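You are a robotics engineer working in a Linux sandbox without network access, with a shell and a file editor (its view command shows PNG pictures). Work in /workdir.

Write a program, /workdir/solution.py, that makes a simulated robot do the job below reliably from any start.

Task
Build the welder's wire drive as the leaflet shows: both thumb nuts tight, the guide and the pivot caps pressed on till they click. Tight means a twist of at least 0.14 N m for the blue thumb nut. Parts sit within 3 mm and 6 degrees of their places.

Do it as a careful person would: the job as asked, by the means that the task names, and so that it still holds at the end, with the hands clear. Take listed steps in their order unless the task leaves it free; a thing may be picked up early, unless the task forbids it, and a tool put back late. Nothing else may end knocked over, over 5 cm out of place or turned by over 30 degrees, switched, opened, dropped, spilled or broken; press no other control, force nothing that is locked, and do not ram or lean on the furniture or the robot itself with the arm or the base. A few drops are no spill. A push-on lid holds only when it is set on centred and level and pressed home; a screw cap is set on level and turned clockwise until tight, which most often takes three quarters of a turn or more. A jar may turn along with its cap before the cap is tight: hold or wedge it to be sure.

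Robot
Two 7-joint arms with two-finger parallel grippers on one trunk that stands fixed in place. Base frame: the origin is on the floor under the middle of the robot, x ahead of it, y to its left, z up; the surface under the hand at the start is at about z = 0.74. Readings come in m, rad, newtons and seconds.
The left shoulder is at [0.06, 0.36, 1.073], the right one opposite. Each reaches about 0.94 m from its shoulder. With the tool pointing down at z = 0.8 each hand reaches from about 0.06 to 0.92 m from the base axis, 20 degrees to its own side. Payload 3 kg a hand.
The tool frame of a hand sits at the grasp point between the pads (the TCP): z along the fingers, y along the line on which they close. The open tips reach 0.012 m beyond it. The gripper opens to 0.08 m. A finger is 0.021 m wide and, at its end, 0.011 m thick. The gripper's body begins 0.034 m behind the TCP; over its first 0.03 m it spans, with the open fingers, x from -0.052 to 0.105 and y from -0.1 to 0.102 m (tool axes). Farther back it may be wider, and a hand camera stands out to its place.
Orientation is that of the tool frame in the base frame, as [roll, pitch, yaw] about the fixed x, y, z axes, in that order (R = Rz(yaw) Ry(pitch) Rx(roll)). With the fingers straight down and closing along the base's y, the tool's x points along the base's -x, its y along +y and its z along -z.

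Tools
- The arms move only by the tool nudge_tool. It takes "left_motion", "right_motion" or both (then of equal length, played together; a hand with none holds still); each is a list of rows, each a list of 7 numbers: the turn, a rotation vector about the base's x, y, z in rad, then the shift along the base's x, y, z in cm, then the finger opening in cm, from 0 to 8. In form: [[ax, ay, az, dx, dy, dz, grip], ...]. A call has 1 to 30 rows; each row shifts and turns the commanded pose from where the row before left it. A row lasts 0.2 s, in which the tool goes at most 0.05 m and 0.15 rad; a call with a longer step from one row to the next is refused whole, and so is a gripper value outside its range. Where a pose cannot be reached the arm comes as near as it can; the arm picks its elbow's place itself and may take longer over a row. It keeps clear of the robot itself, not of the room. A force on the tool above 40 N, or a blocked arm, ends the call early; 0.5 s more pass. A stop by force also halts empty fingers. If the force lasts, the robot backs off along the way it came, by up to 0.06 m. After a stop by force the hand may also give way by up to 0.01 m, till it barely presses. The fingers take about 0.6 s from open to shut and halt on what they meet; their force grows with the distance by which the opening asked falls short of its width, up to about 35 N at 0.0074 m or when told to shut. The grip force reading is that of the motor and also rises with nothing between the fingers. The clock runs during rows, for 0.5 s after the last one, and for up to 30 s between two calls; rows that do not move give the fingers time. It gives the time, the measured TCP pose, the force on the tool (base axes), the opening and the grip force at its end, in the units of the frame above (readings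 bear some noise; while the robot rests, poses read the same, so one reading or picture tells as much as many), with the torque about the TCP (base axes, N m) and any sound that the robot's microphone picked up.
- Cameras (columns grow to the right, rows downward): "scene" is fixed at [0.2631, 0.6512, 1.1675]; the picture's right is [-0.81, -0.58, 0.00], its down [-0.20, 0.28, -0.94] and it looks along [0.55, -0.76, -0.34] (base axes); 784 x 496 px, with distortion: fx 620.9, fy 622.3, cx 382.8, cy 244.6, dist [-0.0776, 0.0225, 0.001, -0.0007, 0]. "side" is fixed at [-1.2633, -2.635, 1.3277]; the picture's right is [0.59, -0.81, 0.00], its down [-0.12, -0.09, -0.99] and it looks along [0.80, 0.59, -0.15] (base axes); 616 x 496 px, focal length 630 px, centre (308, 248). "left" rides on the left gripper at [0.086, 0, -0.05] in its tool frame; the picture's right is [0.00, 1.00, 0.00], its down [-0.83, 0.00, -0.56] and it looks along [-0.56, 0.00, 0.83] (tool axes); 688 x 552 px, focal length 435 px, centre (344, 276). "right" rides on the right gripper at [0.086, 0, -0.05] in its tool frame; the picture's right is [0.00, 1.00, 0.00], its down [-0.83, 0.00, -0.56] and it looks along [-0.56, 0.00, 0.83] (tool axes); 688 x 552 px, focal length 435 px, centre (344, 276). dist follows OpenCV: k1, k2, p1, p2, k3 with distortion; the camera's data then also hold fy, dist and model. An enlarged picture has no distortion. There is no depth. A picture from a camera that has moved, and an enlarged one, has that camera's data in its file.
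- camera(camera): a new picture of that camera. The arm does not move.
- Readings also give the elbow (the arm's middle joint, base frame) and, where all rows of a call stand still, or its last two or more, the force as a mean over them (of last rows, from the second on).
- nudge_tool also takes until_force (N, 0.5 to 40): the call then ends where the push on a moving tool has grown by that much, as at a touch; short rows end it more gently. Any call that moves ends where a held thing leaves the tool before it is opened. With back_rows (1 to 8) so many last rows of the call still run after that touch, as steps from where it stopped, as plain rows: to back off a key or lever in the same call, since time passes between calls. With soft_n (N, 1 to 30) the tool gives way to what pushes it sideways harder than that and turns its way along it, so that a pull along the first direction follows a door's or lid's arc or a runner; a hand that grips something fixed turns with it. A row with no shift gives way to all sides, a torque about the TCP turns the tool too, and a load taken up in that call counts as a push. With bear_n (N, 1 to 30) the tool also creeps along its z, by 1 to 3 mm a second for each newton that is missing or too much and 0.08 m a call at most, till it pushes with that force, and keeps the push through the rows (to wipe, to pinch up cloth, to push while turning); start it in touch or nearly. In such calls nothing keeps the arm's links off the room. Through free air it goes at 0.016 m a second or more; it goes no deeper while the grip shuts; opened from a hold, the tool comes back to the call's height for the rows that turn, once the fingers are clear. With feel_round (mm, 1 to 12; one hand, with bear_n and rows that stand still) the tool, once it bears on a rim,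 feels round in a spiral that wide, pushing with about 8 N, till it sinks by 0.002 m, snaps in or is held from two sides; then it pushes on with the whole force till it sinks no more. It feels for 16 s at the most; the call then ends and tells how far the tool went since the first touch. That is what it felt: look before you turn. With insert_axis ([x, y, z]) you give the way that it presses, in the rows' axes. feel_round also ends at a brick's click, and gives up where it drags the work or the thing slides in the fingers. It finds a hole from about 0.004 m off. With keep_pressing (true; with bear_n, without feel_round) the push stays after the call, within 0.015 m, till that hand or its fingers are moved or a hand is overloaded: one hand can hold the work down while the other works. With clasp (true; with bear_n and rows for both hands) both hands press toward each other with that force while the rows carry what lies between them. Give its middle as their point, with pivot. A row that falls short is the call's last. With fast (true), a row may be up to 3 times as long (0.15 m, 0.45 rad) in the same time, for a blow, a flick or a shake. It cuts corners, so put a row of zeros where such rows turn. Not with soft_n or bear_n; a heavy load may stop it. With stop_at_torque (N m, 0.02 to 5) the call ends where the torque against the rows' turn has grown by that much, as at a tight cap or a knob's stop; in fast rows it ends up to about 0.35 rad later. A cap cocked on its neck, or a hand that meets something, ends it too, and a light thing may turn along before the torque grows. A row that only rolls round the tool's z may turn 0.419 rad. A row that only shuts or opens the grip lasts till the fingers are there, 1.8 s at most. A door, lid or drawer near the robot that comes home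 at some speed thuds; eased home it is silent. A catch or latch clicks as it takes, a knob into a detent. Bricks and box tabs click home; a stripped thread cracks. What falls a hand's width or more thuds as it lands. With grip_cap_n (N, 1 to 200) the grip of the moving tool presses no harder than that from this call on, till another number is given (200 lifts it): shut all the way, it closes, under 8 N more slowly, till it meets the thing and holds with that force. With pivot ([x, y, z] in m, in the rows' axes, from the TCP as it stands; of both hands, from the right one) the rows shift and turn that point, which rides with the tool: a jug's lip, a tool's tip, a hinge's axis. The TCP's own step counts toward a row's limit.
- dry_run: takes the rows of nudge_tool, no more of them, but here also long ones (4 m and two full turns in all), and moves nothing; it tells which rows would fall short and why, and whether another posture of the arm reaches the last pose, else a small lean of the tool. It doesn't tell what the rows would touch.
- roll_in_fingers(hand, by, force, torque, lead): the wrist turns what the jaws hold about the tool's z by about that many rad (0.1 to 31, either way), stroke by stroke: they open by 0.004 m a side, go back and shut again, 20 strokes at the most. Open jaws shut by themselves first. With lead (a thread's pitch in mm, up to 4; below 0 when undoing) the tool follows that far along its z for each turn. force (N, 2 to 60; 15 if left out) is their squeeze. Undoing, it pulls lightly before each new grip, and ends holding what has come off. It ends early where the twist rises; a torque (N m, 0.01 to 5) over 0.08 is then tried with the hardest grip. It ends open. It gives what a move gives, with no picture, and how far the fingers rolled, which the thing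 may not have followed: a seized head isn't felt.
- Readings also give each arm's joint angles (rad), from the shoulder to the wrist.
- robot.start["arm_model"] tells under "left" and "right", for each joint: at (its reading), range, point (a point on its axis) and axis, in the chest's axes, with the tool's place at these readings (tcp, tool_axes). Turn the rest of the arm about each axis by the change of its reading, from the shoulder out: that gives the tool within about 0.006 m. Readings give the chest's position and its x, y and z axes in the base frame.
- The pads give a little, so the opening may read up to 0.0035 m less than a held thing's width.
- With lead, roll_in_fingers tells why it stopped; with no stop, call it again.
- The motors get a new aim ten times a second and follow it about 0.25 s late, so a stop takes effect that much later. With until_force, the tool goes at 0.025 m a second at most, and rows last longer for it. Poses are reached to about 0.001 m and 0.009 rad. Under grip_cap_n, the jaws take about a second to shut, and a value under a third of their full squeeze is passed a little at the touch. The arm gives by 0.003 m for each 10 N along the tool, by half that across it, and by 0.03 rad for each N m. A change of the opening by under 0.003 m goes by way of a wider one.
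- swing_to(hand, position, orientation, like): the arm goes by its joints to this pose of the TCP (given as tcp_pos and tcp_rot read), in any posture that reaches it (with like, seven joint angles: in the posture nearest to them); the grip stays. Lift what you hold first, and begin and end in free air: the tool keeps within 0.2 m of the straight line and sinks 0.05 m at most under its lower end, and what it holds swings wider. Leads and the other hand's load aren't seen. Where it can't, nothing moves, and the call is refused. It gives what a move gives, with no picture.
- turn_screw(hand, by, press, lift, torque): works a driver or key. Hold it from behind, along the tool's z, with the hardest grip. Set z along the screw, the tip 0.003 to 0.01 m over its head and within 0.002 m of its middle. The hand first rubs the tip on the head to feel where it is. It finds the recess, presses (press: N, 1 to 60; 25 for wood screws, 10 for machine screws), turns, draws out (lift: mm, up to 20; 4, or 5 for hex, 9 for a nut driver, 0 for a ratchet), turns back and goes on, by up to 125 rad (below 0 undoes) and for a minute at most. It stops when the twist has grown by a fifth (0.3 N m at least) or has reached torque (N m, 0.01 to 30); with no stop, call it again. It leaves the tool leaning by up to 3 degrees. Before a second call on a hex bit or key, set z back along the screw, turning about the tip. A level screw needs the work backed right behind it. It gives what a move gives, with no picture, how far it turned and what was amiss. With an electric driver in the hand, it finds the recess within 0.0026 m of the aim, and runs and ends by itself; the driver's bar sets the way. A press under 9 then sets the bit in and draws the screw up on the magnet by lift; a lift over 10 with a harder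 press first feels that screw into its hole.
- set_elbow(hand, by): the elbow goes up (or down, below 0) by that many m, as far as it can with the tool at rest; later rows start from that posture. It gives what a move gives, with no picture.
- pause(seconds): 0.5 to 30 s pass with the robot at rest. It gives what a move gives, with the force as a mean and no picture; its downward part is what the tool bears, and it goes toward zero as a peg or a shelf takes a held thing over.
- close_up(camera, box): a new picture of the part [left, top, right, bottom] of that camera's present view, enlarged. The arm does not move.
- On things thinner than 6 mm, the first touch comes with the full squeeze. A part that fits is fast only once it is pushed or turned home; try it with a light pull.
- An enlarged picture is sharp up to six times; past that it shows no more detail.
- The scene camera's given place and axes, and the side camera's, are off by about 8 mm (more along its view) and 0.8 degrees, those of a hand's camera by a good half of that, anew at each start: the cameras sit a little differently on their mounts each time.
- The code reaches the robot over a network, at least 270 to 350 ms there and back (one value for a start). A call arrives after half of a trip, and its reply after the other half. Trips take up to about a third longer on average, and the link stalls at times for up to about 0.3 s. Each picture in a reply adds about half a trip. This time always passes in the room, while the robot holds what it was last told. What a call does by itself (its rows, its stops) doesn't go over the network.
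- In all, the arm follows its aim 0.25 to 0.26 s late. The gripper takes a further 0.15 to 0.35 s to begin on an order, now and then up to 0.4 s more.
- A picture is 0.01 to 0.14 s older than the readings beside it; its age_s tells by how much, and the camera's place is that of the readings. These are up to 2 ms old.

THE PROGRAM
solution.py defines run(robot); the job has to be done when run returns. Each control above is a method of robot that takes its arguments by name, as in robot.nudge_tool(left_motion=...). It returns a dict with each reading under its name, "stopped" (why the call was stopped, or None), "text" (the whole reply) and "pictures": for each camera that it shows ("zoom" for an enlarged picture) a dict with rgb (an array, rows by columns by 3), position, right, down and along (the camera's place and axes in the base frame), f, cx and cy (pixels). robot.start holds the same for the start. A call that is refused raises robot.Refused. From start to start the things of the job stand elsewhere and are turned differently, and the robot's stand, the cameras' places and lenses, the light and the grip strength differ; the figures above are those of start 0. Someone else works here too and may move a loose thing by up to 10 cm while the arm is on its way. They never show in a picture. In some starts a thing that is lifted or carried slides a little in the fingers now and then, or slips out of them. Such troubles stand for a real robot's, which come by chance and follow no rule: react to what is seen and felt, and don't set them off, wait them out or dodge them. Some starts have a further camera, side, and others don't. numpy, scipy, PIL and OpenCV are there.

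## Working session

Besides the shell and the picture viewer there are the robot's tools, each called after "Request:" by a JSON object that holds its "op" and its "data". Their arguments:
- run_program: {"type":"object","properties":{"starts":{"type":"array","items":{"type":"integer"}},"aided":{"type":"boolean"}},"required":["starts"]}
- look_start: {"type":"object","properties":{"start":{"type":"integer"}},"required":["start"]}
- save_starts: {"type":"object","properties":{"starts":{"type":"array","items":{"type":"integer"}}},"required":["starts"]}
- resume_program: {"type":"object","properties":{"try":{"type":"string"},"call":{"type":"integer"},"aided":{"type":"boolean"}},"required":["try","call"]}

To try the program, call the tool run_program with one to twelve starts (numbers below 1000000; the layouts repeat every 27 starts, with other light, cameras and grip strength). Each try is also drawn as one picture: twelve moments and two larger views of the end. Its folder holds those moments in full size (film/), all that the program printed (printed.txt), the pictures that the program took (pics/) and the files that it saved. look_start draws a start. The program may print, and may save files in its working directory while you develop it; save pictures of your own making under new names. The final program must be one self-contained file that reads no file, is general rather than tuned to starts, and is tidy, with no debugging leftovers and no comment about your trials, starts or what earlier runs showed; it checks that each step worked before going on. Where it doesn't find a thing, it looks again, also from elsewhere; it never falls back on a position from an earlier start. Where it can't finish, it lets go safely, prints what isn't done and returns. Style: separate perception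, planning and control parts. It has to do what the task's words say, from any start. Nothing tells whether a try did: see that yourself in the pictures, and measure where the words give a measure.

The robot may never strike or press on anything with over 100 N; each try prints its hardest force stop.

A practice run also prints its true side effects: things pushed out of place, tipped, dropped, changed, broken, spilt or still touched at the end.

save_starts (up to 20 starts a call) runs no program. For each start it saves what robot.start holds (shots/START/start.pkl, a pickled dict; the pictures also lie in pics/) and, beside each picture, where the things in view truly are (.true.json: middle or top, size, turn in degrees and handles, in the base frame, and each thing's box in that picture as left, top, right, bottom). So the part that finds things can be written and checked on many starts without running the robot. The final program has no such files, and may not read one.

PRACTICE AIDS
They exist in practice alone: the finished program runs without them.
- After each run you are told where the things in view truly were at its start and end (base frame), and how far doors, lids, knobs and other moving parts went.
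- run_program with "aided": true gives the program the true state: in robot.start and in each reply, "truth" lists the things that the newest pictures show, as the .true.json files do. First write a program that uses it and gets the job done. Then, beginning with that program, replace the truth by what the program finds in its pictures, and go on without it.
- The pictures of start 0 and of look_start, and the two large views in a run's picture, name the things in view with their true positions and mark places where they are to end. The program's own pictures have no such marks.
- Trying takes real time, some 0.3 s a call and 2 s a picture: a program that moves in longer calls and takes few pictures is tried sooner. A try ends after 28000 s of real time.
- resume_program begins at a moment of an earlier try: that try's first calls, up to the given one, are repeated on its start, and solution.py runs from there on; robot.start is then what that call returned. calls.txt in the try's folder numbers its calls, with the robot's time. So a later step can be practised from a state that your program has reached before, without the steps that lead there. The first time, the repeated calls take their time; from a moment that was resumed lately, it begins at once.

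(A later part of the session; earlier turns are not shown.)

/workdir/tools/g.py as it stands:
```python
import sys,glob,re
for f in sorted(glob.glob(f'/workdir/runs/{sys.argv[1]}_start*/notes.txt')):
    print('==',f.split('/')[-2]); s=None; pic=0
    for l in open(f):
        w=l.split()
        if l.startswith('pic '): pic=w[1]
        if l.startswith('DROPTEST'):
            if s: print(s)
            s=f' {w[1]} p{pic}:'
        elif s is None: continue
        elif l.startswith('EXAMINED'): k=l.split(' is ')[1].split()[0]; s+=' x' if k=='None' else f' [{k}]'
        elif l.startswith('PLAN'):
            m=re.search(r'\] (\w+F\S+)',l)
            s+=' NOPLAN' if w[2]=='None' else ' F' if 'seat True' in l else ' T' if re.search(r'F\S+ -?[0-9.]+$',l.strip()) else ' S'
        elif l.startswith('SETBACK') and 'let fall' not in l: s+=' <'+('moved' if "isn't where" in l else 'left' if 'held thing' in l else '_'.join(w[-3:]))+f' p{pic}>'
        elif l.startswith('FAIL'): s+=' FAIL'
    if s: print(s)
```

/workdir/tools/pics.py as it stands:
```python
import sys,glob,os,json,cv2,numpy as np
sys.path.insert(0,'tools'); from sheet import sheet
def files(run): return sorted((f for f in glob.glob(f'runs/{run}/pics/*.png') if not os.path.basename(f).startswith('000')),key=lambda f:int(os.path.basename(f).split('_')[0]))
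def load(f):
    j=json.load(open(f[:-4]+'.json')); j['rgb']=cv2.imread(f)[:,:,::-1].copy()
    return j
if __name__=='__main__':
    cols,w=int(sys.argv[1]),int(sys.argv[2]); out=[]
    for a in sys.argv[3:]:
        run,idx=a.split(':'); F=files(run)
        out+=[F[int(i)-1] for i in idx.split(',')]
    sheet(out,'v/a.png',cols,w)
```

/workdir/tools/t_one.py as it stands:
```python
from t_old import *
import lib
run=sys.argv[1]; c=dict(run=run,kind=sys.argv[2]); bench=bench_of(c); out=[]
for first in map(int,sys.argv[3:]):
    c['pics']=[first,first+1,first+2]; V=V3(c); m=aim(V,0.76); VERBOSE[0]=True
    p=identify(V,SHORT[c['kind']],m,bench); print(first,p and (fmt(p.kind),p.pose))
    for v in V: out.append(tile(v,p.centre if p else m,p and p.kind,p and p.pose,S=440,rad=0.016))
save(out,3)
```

Request:
{"op": "run_program", "data": {"starts": [305,306,307,308,309,310]}}

```text
start 305: the program ran to its end; ended at 3271 s after 1205 calls; force stops 0; side effects: wd gear0 on the floor; picture: runs/041_start305/film.png
truly, at the start (base frame, m): drive plate middle [0.771, 0.165, 0.787], turned -139.0 degrees; brass pinion middle [0.632, -0.127, 0.77], turned -102.0 degrees; black roll gear middle [0.656, -0.04, 0.768], turned -102.0 degrees; silver feed roll middle [0.614, -0.21, 0.766], turned -102.0 degrees; red pressure arm middle [0.739, -0.029, 0.773], turned 167.0 degrees; black roll gear middle [0.717, -0.087, 0.768], turned 105.0 degrees; silver feed roll middle [0.682, -0.225, 0.766], turned -102.0 degrees; red pressure arm middle [0.828, -0.153, 0.773], turned -90.0 degrees; blue thumb nut middle [0.691, -0.139, 0.77], turned -102.0 degrees; yellow pivot cap middle [0.751, -0.201, 0.767], turned -102.0 degrees; blue thumb nut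 middle [0.796, -0.237, 0.77], turned -89.0 degrees; yellow pivot cap middle [0.74, -0.248, 0.767], turned -102.0 degrees; white wire guide middle [0.841, -0.078, 0.774], turned -132.0 degrees; drive parts board middle [0.721, -0.141, 0.75], turned -102.0 degrees
truly, at the end (base frame, m): drive plate middle [0.771, 0.165, 0.787], turned -139.0 degrees; brass pinion middle [0.731, 0.211, 0.796], turned -34.0 degrees; black roll gear middle [-0.97, -1.49, 0.024], turned -132.0 degrees; silver feed roll middle [0.77, 0.213, 0.808], turned -23.0 degrees; red pressure arm middle [0.761, 0.06, 0.752], turned 125.0 degrees; black roll gear middle [0.77, 0.213, 0.794], turned 105.0 degrees; silver feed roll middle [0.682, -0.225, 0.766], turned -102.0 degrees; red pressure arm middle [0.709, 0.0, 0.763], turned 99.0 degrees; blue thumb nut middle [0.745, 0.158, 0.796], turned -124.0 degrees; yellow pivot cap middle [0.751, -0.201, 0.767], turned -102.0 degrees; blue thumb nut middle [0.77, 0.213, 0.824], turned 24.0 degrees; yellow pivot cap middle [0.74, -0.248, 0.767], turned -102.0 degrees; white wire guide middle [0.759, 0.179, 0.806], turned -138.0 degrees; drive parts board middle [0.721, -0.141, 0.75], turned -102.0 degrees
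FAIL black roll gear at (30, -8) mm on the plate pic 280 []
FAIL red pressure arm at (-75, 24) mm on the plate pic 502 ['armF180s90']
FAIL red pressure arm at (75, 24) mm on the plate pic 511 ['armF180s90']

start 306: the program ran to its end; ended at 5278 s after 1882 calls; force stops 0; side effects: none; picture: runs/041_start306/film.png
truly, at the start (base frame, m): drive plate middle [0.654, 0.286, 0.787], turned -78.0 degrees; brass pinion middle [0.608, 0.005, 0.77], turned -53.0 degrees; black roll gear middle [0.6, 0.092, 0.768], turned -102.0 degrees; silver feed roll middle [0.624, -0.095, 0.766], turned -87.0 degrees; red pressure arm middle [0.797, 0.081, 0.773], turned -87.0 degrees; black roll gear middle [0.699, 0.084, 0.768], turned -87.0 degrees; silver feed roll middle [0.684, -0.101, 0.766], turned 10.0 degrees; red pressure arm middle [0.799, -0.067, 0.773], turned 96.0 degrees; blue thumb nut middle [0.694, 0.024, 0.77], turned 10.0 degrees; yellow pivot cap middle [0.724, -0.036, 0.767], turned -170.0 degrees; blue thumb nut middle [0.782, 0.005, 0.77], turned -38.0 degrees; yellow pivot cap middle [0.757, -0.098, 0.767], turned -87.0 degrees; white wire guide middle [0.735, 0.035, 0.774], turned -63.0 degrees; drive parts board middle [0.709, -0.001, 0.75], turned -87.0 degrees
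truly, at the end (base frame, m): drive plate middle [0.653, 0.286, 0.787], turned -78.0 degrees; brass pinion middle [0.594, 0.273, 0.796], turned -54.0 degrees; black roll gear middle [0.568, 0.199, 0.763], turned -13.0 degrees; silver feed roll middle [0.648, -0.011, 0.766], turned -87.0 degrees; red pressure arm middle [0.681, 0.156, 0.753], turned 46.0 degrees; black roll gear middle [0.611, 0.308, 0.794], turned -74.0 degrees; silver feed roll middle [0.611, 0.308, 0.808], turned 10.0 degrees; red pressure arm middle [0.638, 0.335, 0.815], turned -79.0 degrees; blue thumb nut middle [0.611, 0.308, 0.824], turned -70.0 degrees; yellow pivot cap middle [0.633, 0.359, 0.833], turned -67.0 degrees; blue thumb nut middle [0.782, 0.005, 0.77], turned -38.0 degrees; yellow pivot cap middle [0.757, -0.098, 0.767], turned -87.0 degrees; white wire guide middle [0.639, 0.215, 0.793], turned 171.0 degrees
FAIL black roll gear at (30, -8) mm on the plate pic 635 []
FAIL white wire guide at (0, 11) mm on the plate pic 664 ['guideF74']
FAIL red pressure arm at (75, 24) mm on the plate pic 772 ['arm']

start 307: the program ran to its end; ended at 2063 s after 783 calls; force stops 0; side effects: none; picture: runs/041_start307/film.png
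truly, at the start (base frame, m): drive plate middle [0.772, 0.313, 0.787], turned -151.0 degrees; brass pinion middle [0.667, -0.096, 0.77], turned 153.0 degrees; black roll gear middle [0.653, 0.01, 0.768], turned -77.0 degrees; silver feed roll middle [0.688, -0.161, 0.766], turned -77.0 degrees; red pressure arm middle [0.828, 0.042, 0.773], turned -77.0 degrees; black roll gear middle [0.731, 0.028, 0.768], turned -77.0 degrees; silver feed roll middle [0.805, -0.149, 0.766], turned 129.0 degrees; red pressure arm middle [0.853, -0.065, 0.773], turned -77.0 degrees; blue thumb nut middle [0.789, -0.081, 0.77], turned -168.0 degrees; yellow pivot cap middle [0.781, 0.058, 0.767], turned -43.0 degrees; blue thumb nut middle [0.783, -0.025, 0.77], turned -69.0 degrees; yellow pivot cap middle [0.876, -0.129, 0.767], turned 34.0 degrees; white wire guide middle [0.735, -0.101, 0.774], turned -5.0 degrees; drive parts board middle [0.755, -0.053, 0.75], turned -77.0 degrees
truly, at the end (base frame, m): drive plate middle [0.772, 0.313, 0.787], turned -151.0 degrees; brass pinion middle [0.743, 0.366, 0.796], turned 130.0 degrees; black roll gear middle [0.78, 0.36, 0.794], turned -73.0 degrees; silver feed roll middle [0.78, 0.36, 0.808], turned 6.0 degrees; red pressure arm middle [0.814, 0.341, 0.815], turned -151.0 degrees; black roll gear middle [0.728, 0.331, 0.794], turned 63.0 degrees; silver feed roll middle [0.756, 0.301, 0.797], turned 130.0 degrees; red pressure arm middle [0.748, 0.218, 0.773], turned 58.0 degrees; blue thumb nut middle [0.824, 0.203, 0.752], turned -110.0 degrees; yellow pivot cap middle [0.88, 0.258, 0.749], turned 50.0 degrees; blue thumb nut middle [0.78, 0.36, 0.824], turned -129.0 degrees; yellow pivot cap middle [0.835, 0.353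, 0.833], turned 44.0 degrees; white wire guide middle [0.562, 0.142, 0.747], turned -84.0 degrees
FAIL white wire guide at (0, 11) mm on the plate pic 97 ['guide']
FAIL silver feed roll at (30, -8) mm on the plate pic 126 ['rollF17']
FAIL red pressure arm at (75, 24) mm on the plate pic 275 []

start 308: the program ran to its end; ended at 2851 s after 1119 calls; force stops 0; side effects: none; picture: runs/041_start308/film.png
truly, at the start (base frame, m): drive plate middle [0.668, 0.254, 0.787], turned -94.0 degrees; brass pinion middle [0.617, -0.09, 0.77], turned 34.0 degrees; black roll gear middle [0.639, 0.024, 0.768], turned -94.0 degrees; silver feed roll middle [0.64, -0.165, 0.766], turned 43.0 degrees; red pressure arm middle [0.821, 0.021, 0.773], turned 77.0 degrees; black roll gear middle [0.715, 0.033, 0.768], turned -121.0 degrees; silver feed roll middle [0.69, -0.107, 0.766], turned 55.0 degrees; red pressure arm middle [0.807, -0.107, 0.773], turned -94.0 degrees; blue thumb nut middle [0.701, -0.048, 0.77], turned -93.0 degrees; yellow pivot cap middle [0.819, -0.175, 0.767], turned -162.0 degrees; blue thumb nut middle [0.745, -0.073, 0.77], turned -94.0 degrees; yellow pivot cap middle [0.772, -0.012, 0.767], turned -6.0 degrees; white wire guide middle [0.651, -0.043, 0.774], turned 23.0 degrees; drive parts board middle [0.718, -0.066, 0.75], turned -94.0 degrees
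truly, at the end (base frame, m): drive plate middle [0.668, 0.255, 0.787], turned -94.0 degrees; brass pinion middle [0.607, 0.258, 0.796], turned 5.0 degrees; black roll gear middle [0.629, 0.227, 0.794], turned 104.0 degrees; silver feed roll middle [0.632, 0.287, 0.808], turned 36.0 degrees; red pressure arm middle [0.666, 0.306, 0.815], turned -94.0 degrees; black roll gear middle [0.633, 0.287, 0.794], turned -78.0 degrees; silver feed roll middle [0.635, 0.14, 0.746], turned -54.0 degrees; red pressure arm middle [0.66, 0.204, 0.815], turned 86.0 degrees; blue thumb nut middle [0.633, 0.287, 0.824], turned -103.0 degrees; yellow pivot cap middle [0.667, 0.33, 0.833], turned -168.0 degrees; blue thumb nut middle [0.745, -0.073, 0.77], turned -94.0 degrees; yellow pivot cap middle [0.69, 0.307, 0.795], turned 123.0 degrees; white wire guide middle [0.649, 0.256, 0.806], turned -94.0 degrees
FAIL silver feed roll at (30, -8) mm on the plate pic 236 ['rollF17']
FAIL yellow pivot cap at (75, 24) mm on the plate pic 426 ['capF90']

start 309: the program ran to its end; ended at 3391 s after 1231 calls; force stops 0; side effects: none; picture: runs/041_start309/film.png
truly, at the start (base frame, m): drive plate middle [0.682, 0.294, 0.787], turned -28.0 degrees; brass pinion middle [0.621, -0.033, 0.77], turned -104.0 degrees; black roll gear middle [0.641, 0.061, 0.768], turned 32.0 degrees; silver feed roll middle [0.61, -0.129, 0.766], turned -47.0 degrees; red pressure arm middle [0.817, 0.003, 0.773], turned -104.0 degrees; black roll gear middle [0.725, 0.035, 0.768], turned -104.0 degrees; silver feed roll middle [0.669, -0.132, 0.766], turned -104.0 degrees; red pressure arm middle [0.791, -0.104, 0.773], turned -104.0 degrees; blue thumb nut middle [0.699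, -0.022, 0.77], turned 108.0 degrees; yellow pivot cap middle [0.738, -0.109, 0.767], turned -104.0 degrees; blue thumb nut middle [0.76, -0.168, 0.77], turned 78.0 degrees; yellow pivot cap middle [0.761, -0.055, 0.767], turned -136.0 degrees; white wire guide middle [0.689, -0.079, 0.774], turned -143.0 degrees; drive parts board middle [0.71, -0.049, 0.75], turned -104.0 degrees
truly, at the end (base frame, m): drive plate middle [0.681, 0.294, 0.787], turned -28.0 degrees; brass pinion middle [0.653, 0.24, 0.796], turned -64.0 degrees; black roll gear middle [0.69, 0.247, 0.794], turned -126.0 degrees; silver feed roll middle [0.653, 0.186, 0.746], turned -41.0 degrees; red pressure arm middle [0.724, 0.265, 0.815], turned 153.0 degrees; black roll gear middle [0.638, 0.276, 0.794], turned -96.0 degrees; silver feed roll middle [0.638, 0.275, 0.808], turned -103.0 degrees; red pressure arm middle [0.635, 0.315, 0.815], turned -26.0 degrees; blue thumb nut middle [0.609, 0.208, 0.75], turned -146.0 degrees; yellow pivot cap middle [0.612, -0.129, 0.767], turned -55.0 degrees; blue thumb nut middle [0.637, 0.275, 0.824], turned 76.0 degrees; yellow pivot cap middle [0.678, 0.157, 0.747], turned 162.0 degrees; white wire guide middle [0.709, 0.142, 0.747], turned 132.0 degrees
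FAIL white wire guide at (0, 11) mm on the plate pic 109 ['guideF90s90']
FAIL silver feed roll at (30, -8) mm on the plate pic 178 ['roll']
FAIL yellow pivot cap at (-75, 24) mm on the plate pic 368 ['cap']
FAIL yellow pivot cap at (75, 24) mm on the plate pic 468 []

start 310: the program ran to its end; ended at 3515 s after 1334 calls; force stops 0; side effects: none; picture: runs/041_start310/film.png
truly, at the start (base frame, m): drive plate middle [0.733, 0.184, 0.787], turned 52.0 degrees; brass pinion middle [0.694, -0.221, 0.77], turned -59.0 degrees; black roll gear middle [0.659, -0.083, 0.768], turned -75.0 degrees; silver feed roll middle [0.806, -0.13, 0.766], turned -167.0 degrees; red pressure arm middle [0.818, -0.042, 0.773], turned 14.0 degrees; black roll gear middle [0.736, -0.062, 0.768], turned -75.0 degrees; silver feed roll middle [0.768, -0.234, 0.766], turned -75.0 degrees; red pressure arm middle [0.861, -0.151, 0.773], turned -75.0 degrees; blue thumb nut middle [0.739, -0.175, 0.77], turned 108.0 degrees; yellow pivot cap middle [0.791, -0.18, 0.767], turned 24.0 degrees; blue thumb nut middle [0.816, -0.223, 0.77], turned 108.0 degrees; yellow pivot cap middle [0.886, -0.214, 0.767], turned 131.0 degrees; white wire guide middle [0.688, -0.145, 0.774], turned 160.0 degrees; drive parts board middle [0.764, -0.142, 0.75], turned -75.0 degrees
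truly, at the end (base frame, m): drive plate middle [0.733, 0.186, 0.787], turned 51.0 degrees; brass pinion middle [0.853, 0.1, 0.75], turned 162.0 degrees; black roll gear middle [0.743, 0.139, 0.794], turned 135.0 degrees; silver feed roll middle [0.78, 0.186, 0.808], turned 74.0 degrees; red pressure arm middle [0.703, 0.144, 0.815], turned 54.0 degrees; black roll gear middle [0.78, 0.186, 0.794], turned -83.0 degrees; silver feed roll middle [0.743, 0.139, 0.808], turned -4.0 degrees; red pressure arm middle [0.723, 0.145, 0.836], turned -104.0 degrees; blue thumb nut middle [0.743, 0.139, 0.824], turned 92.0 degrees; yellow pivot cap middle [0.689, 0.124, 0.833], turned 5.0 degrees; blue thumb nut middle [0.752, 0.009, 0.752], turned -152.0 degrees; yellow pivot cap middle [0.706, 0.068, 0.749], turned -177.0 degrees; white wire guide middle [0.848, 0.04, 0.747], turned 141.0 degrees
FAIL brass pinion at (0, -32) mm on the plate pic 250 []
FAIL white wire guide at (0, 11) mm on the plate pic 269 ['guideF90s90']
FAIL blue thumb nut at (30, -8) mm on the plate pic 402 ['nutF65']
FAIL red pressure arm at (75, 24) mm on the plate pic 493 []
```

```bash
cd /workdir && python3 tools/g.py 041 | sed -E 's/( x){4,}/ x+/g; s/wasn.t_gripped_well/grip/g; s/fallen_//g' | cut -c1-330; python3 tools/t_one.py 040_start302 cap 233 234 2>&1 | tail -3
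```

```text
== 041_start305
 gear p13: [gear] F
 gear p20: x+ F x+ NOPLAN FAIL F
 pinion p283: [pinion] F <the_brass_pinion p289> [pinion] F <moved p295> [pinion] F
 pinion p302: [pinion] F S F
 guide p320: [guideF90s90] S [guideF90s90] T [guide] F
 guide p340: [guide] F F F
 nut p362: x [nutF65] S [nutF65] T [nut] F
 nut p385: [nut] S F F
 arm p403: x [armF180s90] S <left p413> [arm] S F
 arm p424: x+ [cap] [nut] x x [roll] [cap] x [armF180s90] x x NOPLAN FAIL [nut] [cap] NOPLAN FAIL
== 041_start306
 gear p13: x+ F
 gear p136: [gear] x+ F <moved p261> [gear] x+ S x+ F x+ NOPLAN FAIL F
 pinion p638: [pinion] F
 pinion p645: [pinion] F F
 guide p660: [guideF74] NOPLAN FAIL F
 roll p667: [roll] F
 roll p674: [roll] F F
 nut p688: [nut] F S F
 arm p706: [armF25s180] T <red_pressure_arm p711> [armF25s180] T [arm] F
 arm p724: [armF90s86] T [arm] F S F
 arm p748: x x [armF90s-86] T [arm] F
 arm p768: [arm] NOPLAN FAIL F
 cap p775: [cap] F
 cap p782: x+ [capF180] T [capF90] T [cap] F
== 041_start307
 gear p21: [gear] F
 gear p28: x+ [gearF180] T x [gearF90] T [gear] F F
 pinion p71: [pinion] F
 pinion p78: [pinion] F F
 guide p93: [guide] NOPLAN FAIL S F
 roll p104: [rollF17] S F
 roll p115: [roll] F NOPLAN FAIL S F
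 nut p133: [nutF65] S F
 nut p144: [nut] F S F
 arm p163: [arm] F
 arm p170: [arm] F S F
 arm p188: x+ [cap] [nutF65] x+ [cap] x x x NOPLAN FAIL x x [cap] [nutF65] F
 cap p293: [cap] F
 cap p300: [capF90] S F
== 041_start308
 gear p13: [gear] F
 gear p20: [gear] F F
 gear p34: [gear] F
 gear p41: [gearF180] T [gearF90] T [gear] F F
 pinion p68: [pinion] F
 pinion p75: [pinionF17] T <brass_pinion p80> [pinionF17] T <brass_pinion p85> [pinionF17] T <brass_pinion p90> [pinionF17] T <brass_pinion p95> [pinionF17] S <brass_pinion p100> [pinionF17] S <brass_pinion p105> [pinionF17] S <brass_pinion p110> [pinionF17] S <brass_pinion p115> [pinion] F F
 guide p130: [guideF90s90] S <in_the_fingers p137> [guideF90s90] S <in_the_fingers p144> [guideF90s90] S <in_the_fingers p151> [guideF90s90] S [guideF90s90] T [guide] F
 guide p171: [guide] F F
 roll p186: [roll] F
 roll p193: [roll] F <silver_feed_roll p199> [roll] S <silver_feed_roll p205> [roll] S F <in_the_fingers p218> [roll] F F
 roll p232: [rollF17] NOPLAN FAIL F
 nut p239: [nut] F
 nut p246: [nutF180] T [nutF65] T [nut] F S F
 arm p276: [arm] S F
 arm p287: [arm] F S F
 arm p305: [armF180s90] T [armF90s86] T [arm] F
 arm p324: [arm] F F
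 cap p338: x+ [capF90] T [capF90] T [cap] F
 cap p375: [cap] F <yellow_pivot_cap p381> [cap] F <yellow_pivot_cap p387> [cap] F <yellow_pivot_cap p393> [cap] S F S <moved p411> x x [capF90] NOPLAN FAIL
== 041_start309
 gear p13: [gear] F
 gear p20: x [gearF180] S [gearF180] T [gearF90] T [gear] F F
 gear p56: [gear] F
 gear p63: [gearF17] T [gear] F F
 pinion p83: [pinion] F
 pinion p90: [pinion] F F
 guide p105: [guideF90s90] NOPLAN FAIL F F
 roll p119: x x [rollF47] T <moved p131> T <moved p132> T <grip p133> x+ [rollF17] T [roll] F
 roll p174: [roll] NOPLAN FAIL F
 nut p181: [nut] F
 nut p188: [nut] S F S F
 arm p210: [arm] F
 arm p217: [arm] F <red_pressure_arm p223> [arm] F S F
 arm p242: [arm] F
 arm p249: [arm] F F
 cap p263: [capF180] T [capF90] T [cap] F
 cap p282: [capF180] T <yellow_pivot_cap p287> [capF180] T <yellow_pivot_cap p292> [capF180] S <yellow_pivot_cap p297> x [capF180] S <yellow_pivot_cap p305> [capF180] S <yellow_pivot_cap p310> [capF180] S <yellow_pivot_cap p315> [capF180] S <yellow_pivot_cap p320> [capF180] S <yellow_pivot_cap p325> [capF180] S <yellow_pivot_cap
 cap p371: [capF180] T [capF90] T [capF180] S <yellow_pivot_cap p388> [capF180] S <yellow_pivot_cap p393> [capF180] S <yellow_pivot_cap p398> [capF180] S <yellow_pivot_cap p403> [capF180] S <yellow_pivot_cap p408> [capF180] S <yellow_pivot_cap p413> [capF180] S <yellow_pivot_cap p418> [capF180] S <yellow_pivot_cap p423> [capF180
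== 041_start310
 gear p13: x [gearF180] T x [gearF90] T [gear] F
 gear p38: [gear] F F
 gear p52: x+ [gearF90] S [gearF90] T [gear] F S F
 pinion p160: [pinionF180] S <brass_pinion p165> [pinionF180] S <brass_pinion p170> [pinionF180] S <brass_pinion p175> [pinionF180] S <brass_pinion p180> [pinionF180] S <brass_pinion p185> [pinionF180] S <brass_pinion p190> [pinionF180] S <brass_pinion p195> [pinionF180] S <brass_pinion p200> [pinionF180] S <brass_pinion p205> [
 guide p253: [guide] F
 guide p260: [guideF90s90] S <white_wire_guide p265> [guideF90s90] NOPLAN FAIL S F
 roll p276: [roll] F <silver_feed_roll p282> [roll] F
 roll p289: [roll] F S F
 roll p307: [roll] F <silver_feed_roll p313> [roll] S <silver_feed_roll p319> [roll] S F
 roll p330: x [rollF17] T [roll] F S F
 nut p357: [nut] F
 nut p364: x [nutF65] T [nut] F S F
 nut p391: [nut] F
 nut p398: [nutF65] NOPLAN FAIL S F S F
 arm p420: [arm] F
 arm p427: x+ NOPLAN FAIL S F
 cap p500: [cap] S F
 cap p511: [capF180] S F
identify cap [0.69 0.84 0.61] 119.06 [ 634.34 -129.43  758.79] 0.00
identify cap [0.68 0.84 0.64] 120.80 [ 634.35 -129.57  759.63] 0.00
234 ('cap', Pose(pos=array([ 0.63, -0.13,  0.76]), yaw=np.float64(0.0)))
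```

```bash
cd /workdir && show(){ awk "/^pic $2 /,/^pic $3 /" runs/041_start$1/notes.txt | grep -v '^stock\|^pic\|^path' | grep "$4" | cut -c1-${5:-150} | head -${6:-14}; }; echo; show 305 20 60 'EXAMINED\|DROP'; echo; show 306 13 50 'EXAMINED\|DROP\|identify'; echo;  show 309 285 293 'PLAN\|until_force\|SETB' 260; echo; show 310 163 171 'PLAN\|until_force\|SETB' 260; echo; show 308 78 86 'PLAN\|until_force\|SETB' 260;  show 308 197 206 'PLAN\|until_force\|SETB' 260; python3 tools/pics.py 4 344 041_start305:21,22 041_start306:14,15,16,17 041_start309:283,288 041_start310:161,166 041_start308:76,81,200,382 041_start307:94 041_start306:769
```

```text
DROPTEST gear [709.77 136.   862.2 ] pic 20
EXAMINED gearF90 [868.05 191.26 764.04] is None None
EXAMINED gearF57 [707.46 -58.95 782.97] is None None
EXAMINED gearF37 [822.66 194.25 804.68] is None None
EXAMINED gearF57 [759.06  80.25 762.97] is None None
EXAMINED gearF57 [718.26 -84.15 782.97] is None None
EXAMINED gearF90 [705.96 130.75 810.04] is None None
EXAMINED gear [ 504.29 -379.86  748.54] is None None
EXAMINED gearF47 [ 503.46 -355.35  761.14] is None None
EXAMINED gear [869.72 217.37 748.54] is None None
EXAMINED gearF90 [821.35 217.65 810.04] is None None
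EXAMINED gearF90 [859.81 265.58 764.04] is None None

DROPTEST gear [614.06 253.87 846.27] pic 13
EXAMINED gearF90 [686.48 100.46 783.33] is None None
EXAMINED gearF17 [691.18  93.73 772.35] is None None
EXAMINED gear [648.46 403.54 747.83] is None None
EXAMINED gearF47 [500.38 463.33 760.42] is None None
EXAMINED gearF47 [697.18  82.93 780.42] is None None
EXAMINED gearF27 [695.98  24.13 774.95] is None None
EXAMINED gear [ 499.97 -217.37  747.83] is None None
EXAMINED gearF90 [ 512.98 -200.19  763.33] is None None
EXAMINED gearF37 [585.58  39.73 777.96] is None None
EXAMINED gearF37 [568.78 208.93 757.96] is None None

PLAN cap right cost 3.9 w18 askew 0 seat False lean 20 yaw 70->122 at [678. 156. 757.] to [ 611. -122.  780.] capF180 -49.99999999999999
play r t1835.8 p[678.6 156.3 793.7] y70 F[-0.7, -0.3, 0.4] M[-0.03, -0.02, 0.0] o26.7 g0.0  {'until_force': 5} [0.8  0.51 1.13]
play r t1838.2 p[677.8 156.4 769.8] y70 F[0.3, 1.0, 0.5] M[0.03, 0.01, 0.0] o26.7 g0.0 stopped in row 8 (right hand): the force on the tool changed by as much as was asked; the commanded pose now lies on the row's line, as far along as the tool got {'until_for
SETBACK the fingers met something beside the fallen yellow pivot cap
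PLAN cap right cost 4.1 w18 askew 0 seat False lean 30 yaw 40->122 at [676. 156. 758.] to [ 611. -122.  781.] capF180 -40.0
play r t1875.5 p[676.9 155.8 794. ] y40 F[-0.3, -0.7, -0.5] M[0.01, -0.02, -0.03] o26.7 g0.1  {'until_force': 5} [ 0.49 -0.08  0.6 ]
play r t1878.0 p[676.8 156.1 770.8] y40 F[0.2, 0.0, 0.8] M[-0.02, -0.01, 0.0] o26.7 g0.0 stopped in row 8 (right hand): the force on the tool changed by as much as was asked; the commanded pose now lies on the row's line, as far along as the tool got {'until_f
SETBACK the fingers met something beside the fallen yellow pivot cap

PLAN pinion left cost 1.7 w18 askew 0 seat False lean -8 yaw -200->-150 at [830.  97. 761.] to [662. -97. 760.] pinionF180 
play l t1041.0 p[830.1  97.4 791.8] y-200 F[-0.4, 0.0, 0.4] M[-0.02, 0.01, 0.02] o26.6 g0.1  {'until_force': 5} [-0.11  0.64  0.58]
play l t1043.3 p[831.2  96.1 774.3] y-200 F[-0.8, 0.2, 1.3] M[0.06, 0.0, -0.02] o26.7 g0.1 stopped in row 7 (left hand): the force on the tool changed by as much as was asked; the commanded pose now lies on the row's line, as far along as the tool got {'until_
SETBACK the fingers met something beside the fallen brass pinion
PLAN pinion left cost 3.4 w18 askew 0 seat False lean 8 yaw 0->-30 at [832.  96. 761.] to [662. -97. 760.] pinionF180 
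play l t1076.8 p[832.5  95.  792.1] y0 F[-0.7, -0.7, -0.7] M[-0.03, -0.01, -0.01] o26.6 g0.0  {'until_force': 5} [ 0.04 -0.8   0.88]
play l t1079.0 p[832.4  96.  773.4] y0 F[-0.7, -0.5, 1.5] M[-0.01, 0.02, -0.02] o26.6 g0.2 stopped in row 6 (left hand): the force on the tool changed by as much as was asked; the commanded pose now lies on the row's line, as far along as the tool got {'until_
SETBACK the fingers met something beside the fallen brass pinion

PLAN pinion left cost 2.8 w18 askew 0 seat False lean -10 yaw -110->-139 at [614. 194. 802.] to [630. -98. 776.] pinionF17 -10.0
play l t494.8 p[614.7 195.  837.3] y-110 F[-0.5, 0.2, -0.6] M[0.0, 0.01, -0.02] o27.1 g0.0  {'until_force': 5} [0.37 0.9  0.14]
play l t497.1 p[614.  193.5 815.6] y-110 F[-0.5, 0.2, 0.6] M[0.0, 0.02, -0.01] o27.1 g0.7 stopped in row 7 (left hand): the force on the tool changed by as much as was asked; the commanded pose now lies on the row's line, as far along as the tool got {'until_f
SETBACK the fingers met something beside the fallen brass pinion
PLAN pinion left cost 4.7 w18 askew 0 seat False lean -30 yaw -140->-139 at [612. 193. 804.] to [628. -99. 778.] pinionF17 -29.999999999999996
play l t549.6 p[612.6 193.6 839.3] y-140 F[-0.5, 1.0, 0.1] M[0.02, -0.03, 0.01] o27.1 g0.0  {'until_force': 5} [0.27 0.27 0.18]
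play l t552.0 p[612.4 194.3 815.8] y-140 F[0.0, 0.8, 0.9] M[0.02, 0.0, 0.01] o27.1 g0.0 stopped in row 7 (left hand): the force on the tool changed by as much as was asked; the commanded pose now lies on the row's line, as far along as the tool got {'until_for
SETBACK the fingers met something beside the fallen brass pinion
PLAN roll left cost 2.4 w36 askew 0 seat True lean 4 yaw 40->80 at [655. 102. 754.] to [634. 288. 802.]  
play l t1388.4 p[654.6 102.2 790.3] y40 F[-0.7, 0.9, 0.4] M[-0.03, 0.01, 0.0] o44.8 g0.1  {'until_force': 5} [-0.55 -0.12  0.09]
play l t1390.8 p[655.8 101.8 779. ] y40 F[0.0, -0.2, 0.5] M[0.05, 0.03, -0.04] o44.8 g0.1 stopped in row 5 (left hand): the force on the tool changed by as much as was asked; the commanded pose now lies on the row's line, as far along as the tool got {'until_f
SETBACK the fingers met something beside the silver feed roll
PLAN roll left cost 4.1 w36 askew 0 seat False lean -4 yaw -140->-140 at [655. 102. 754.] to [ 630. -145.  760.]  
play l t1421.8 p[653.8 102.3 789.4] y-140 F[0.6, -0.3, 0.1] M[0.02, 0.02, 0.0] o44.8 g0.1  {'until_force': 5} [-0.92 -0.39 -0.84]
play l t1423.9 p[653.6 102.5 783.8] y-140 F[-1.3, 0.2, 0.1] M[-0.01, 0.01, 0.02] o44.8 g0.1 stopped in row 4 (left hand): the force on the tool changed by as much as was asked; the commanded pose now lies on the row's line, as far along as the tool got {'until
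SETBACK the fingers met something beside the silver feed roll
```

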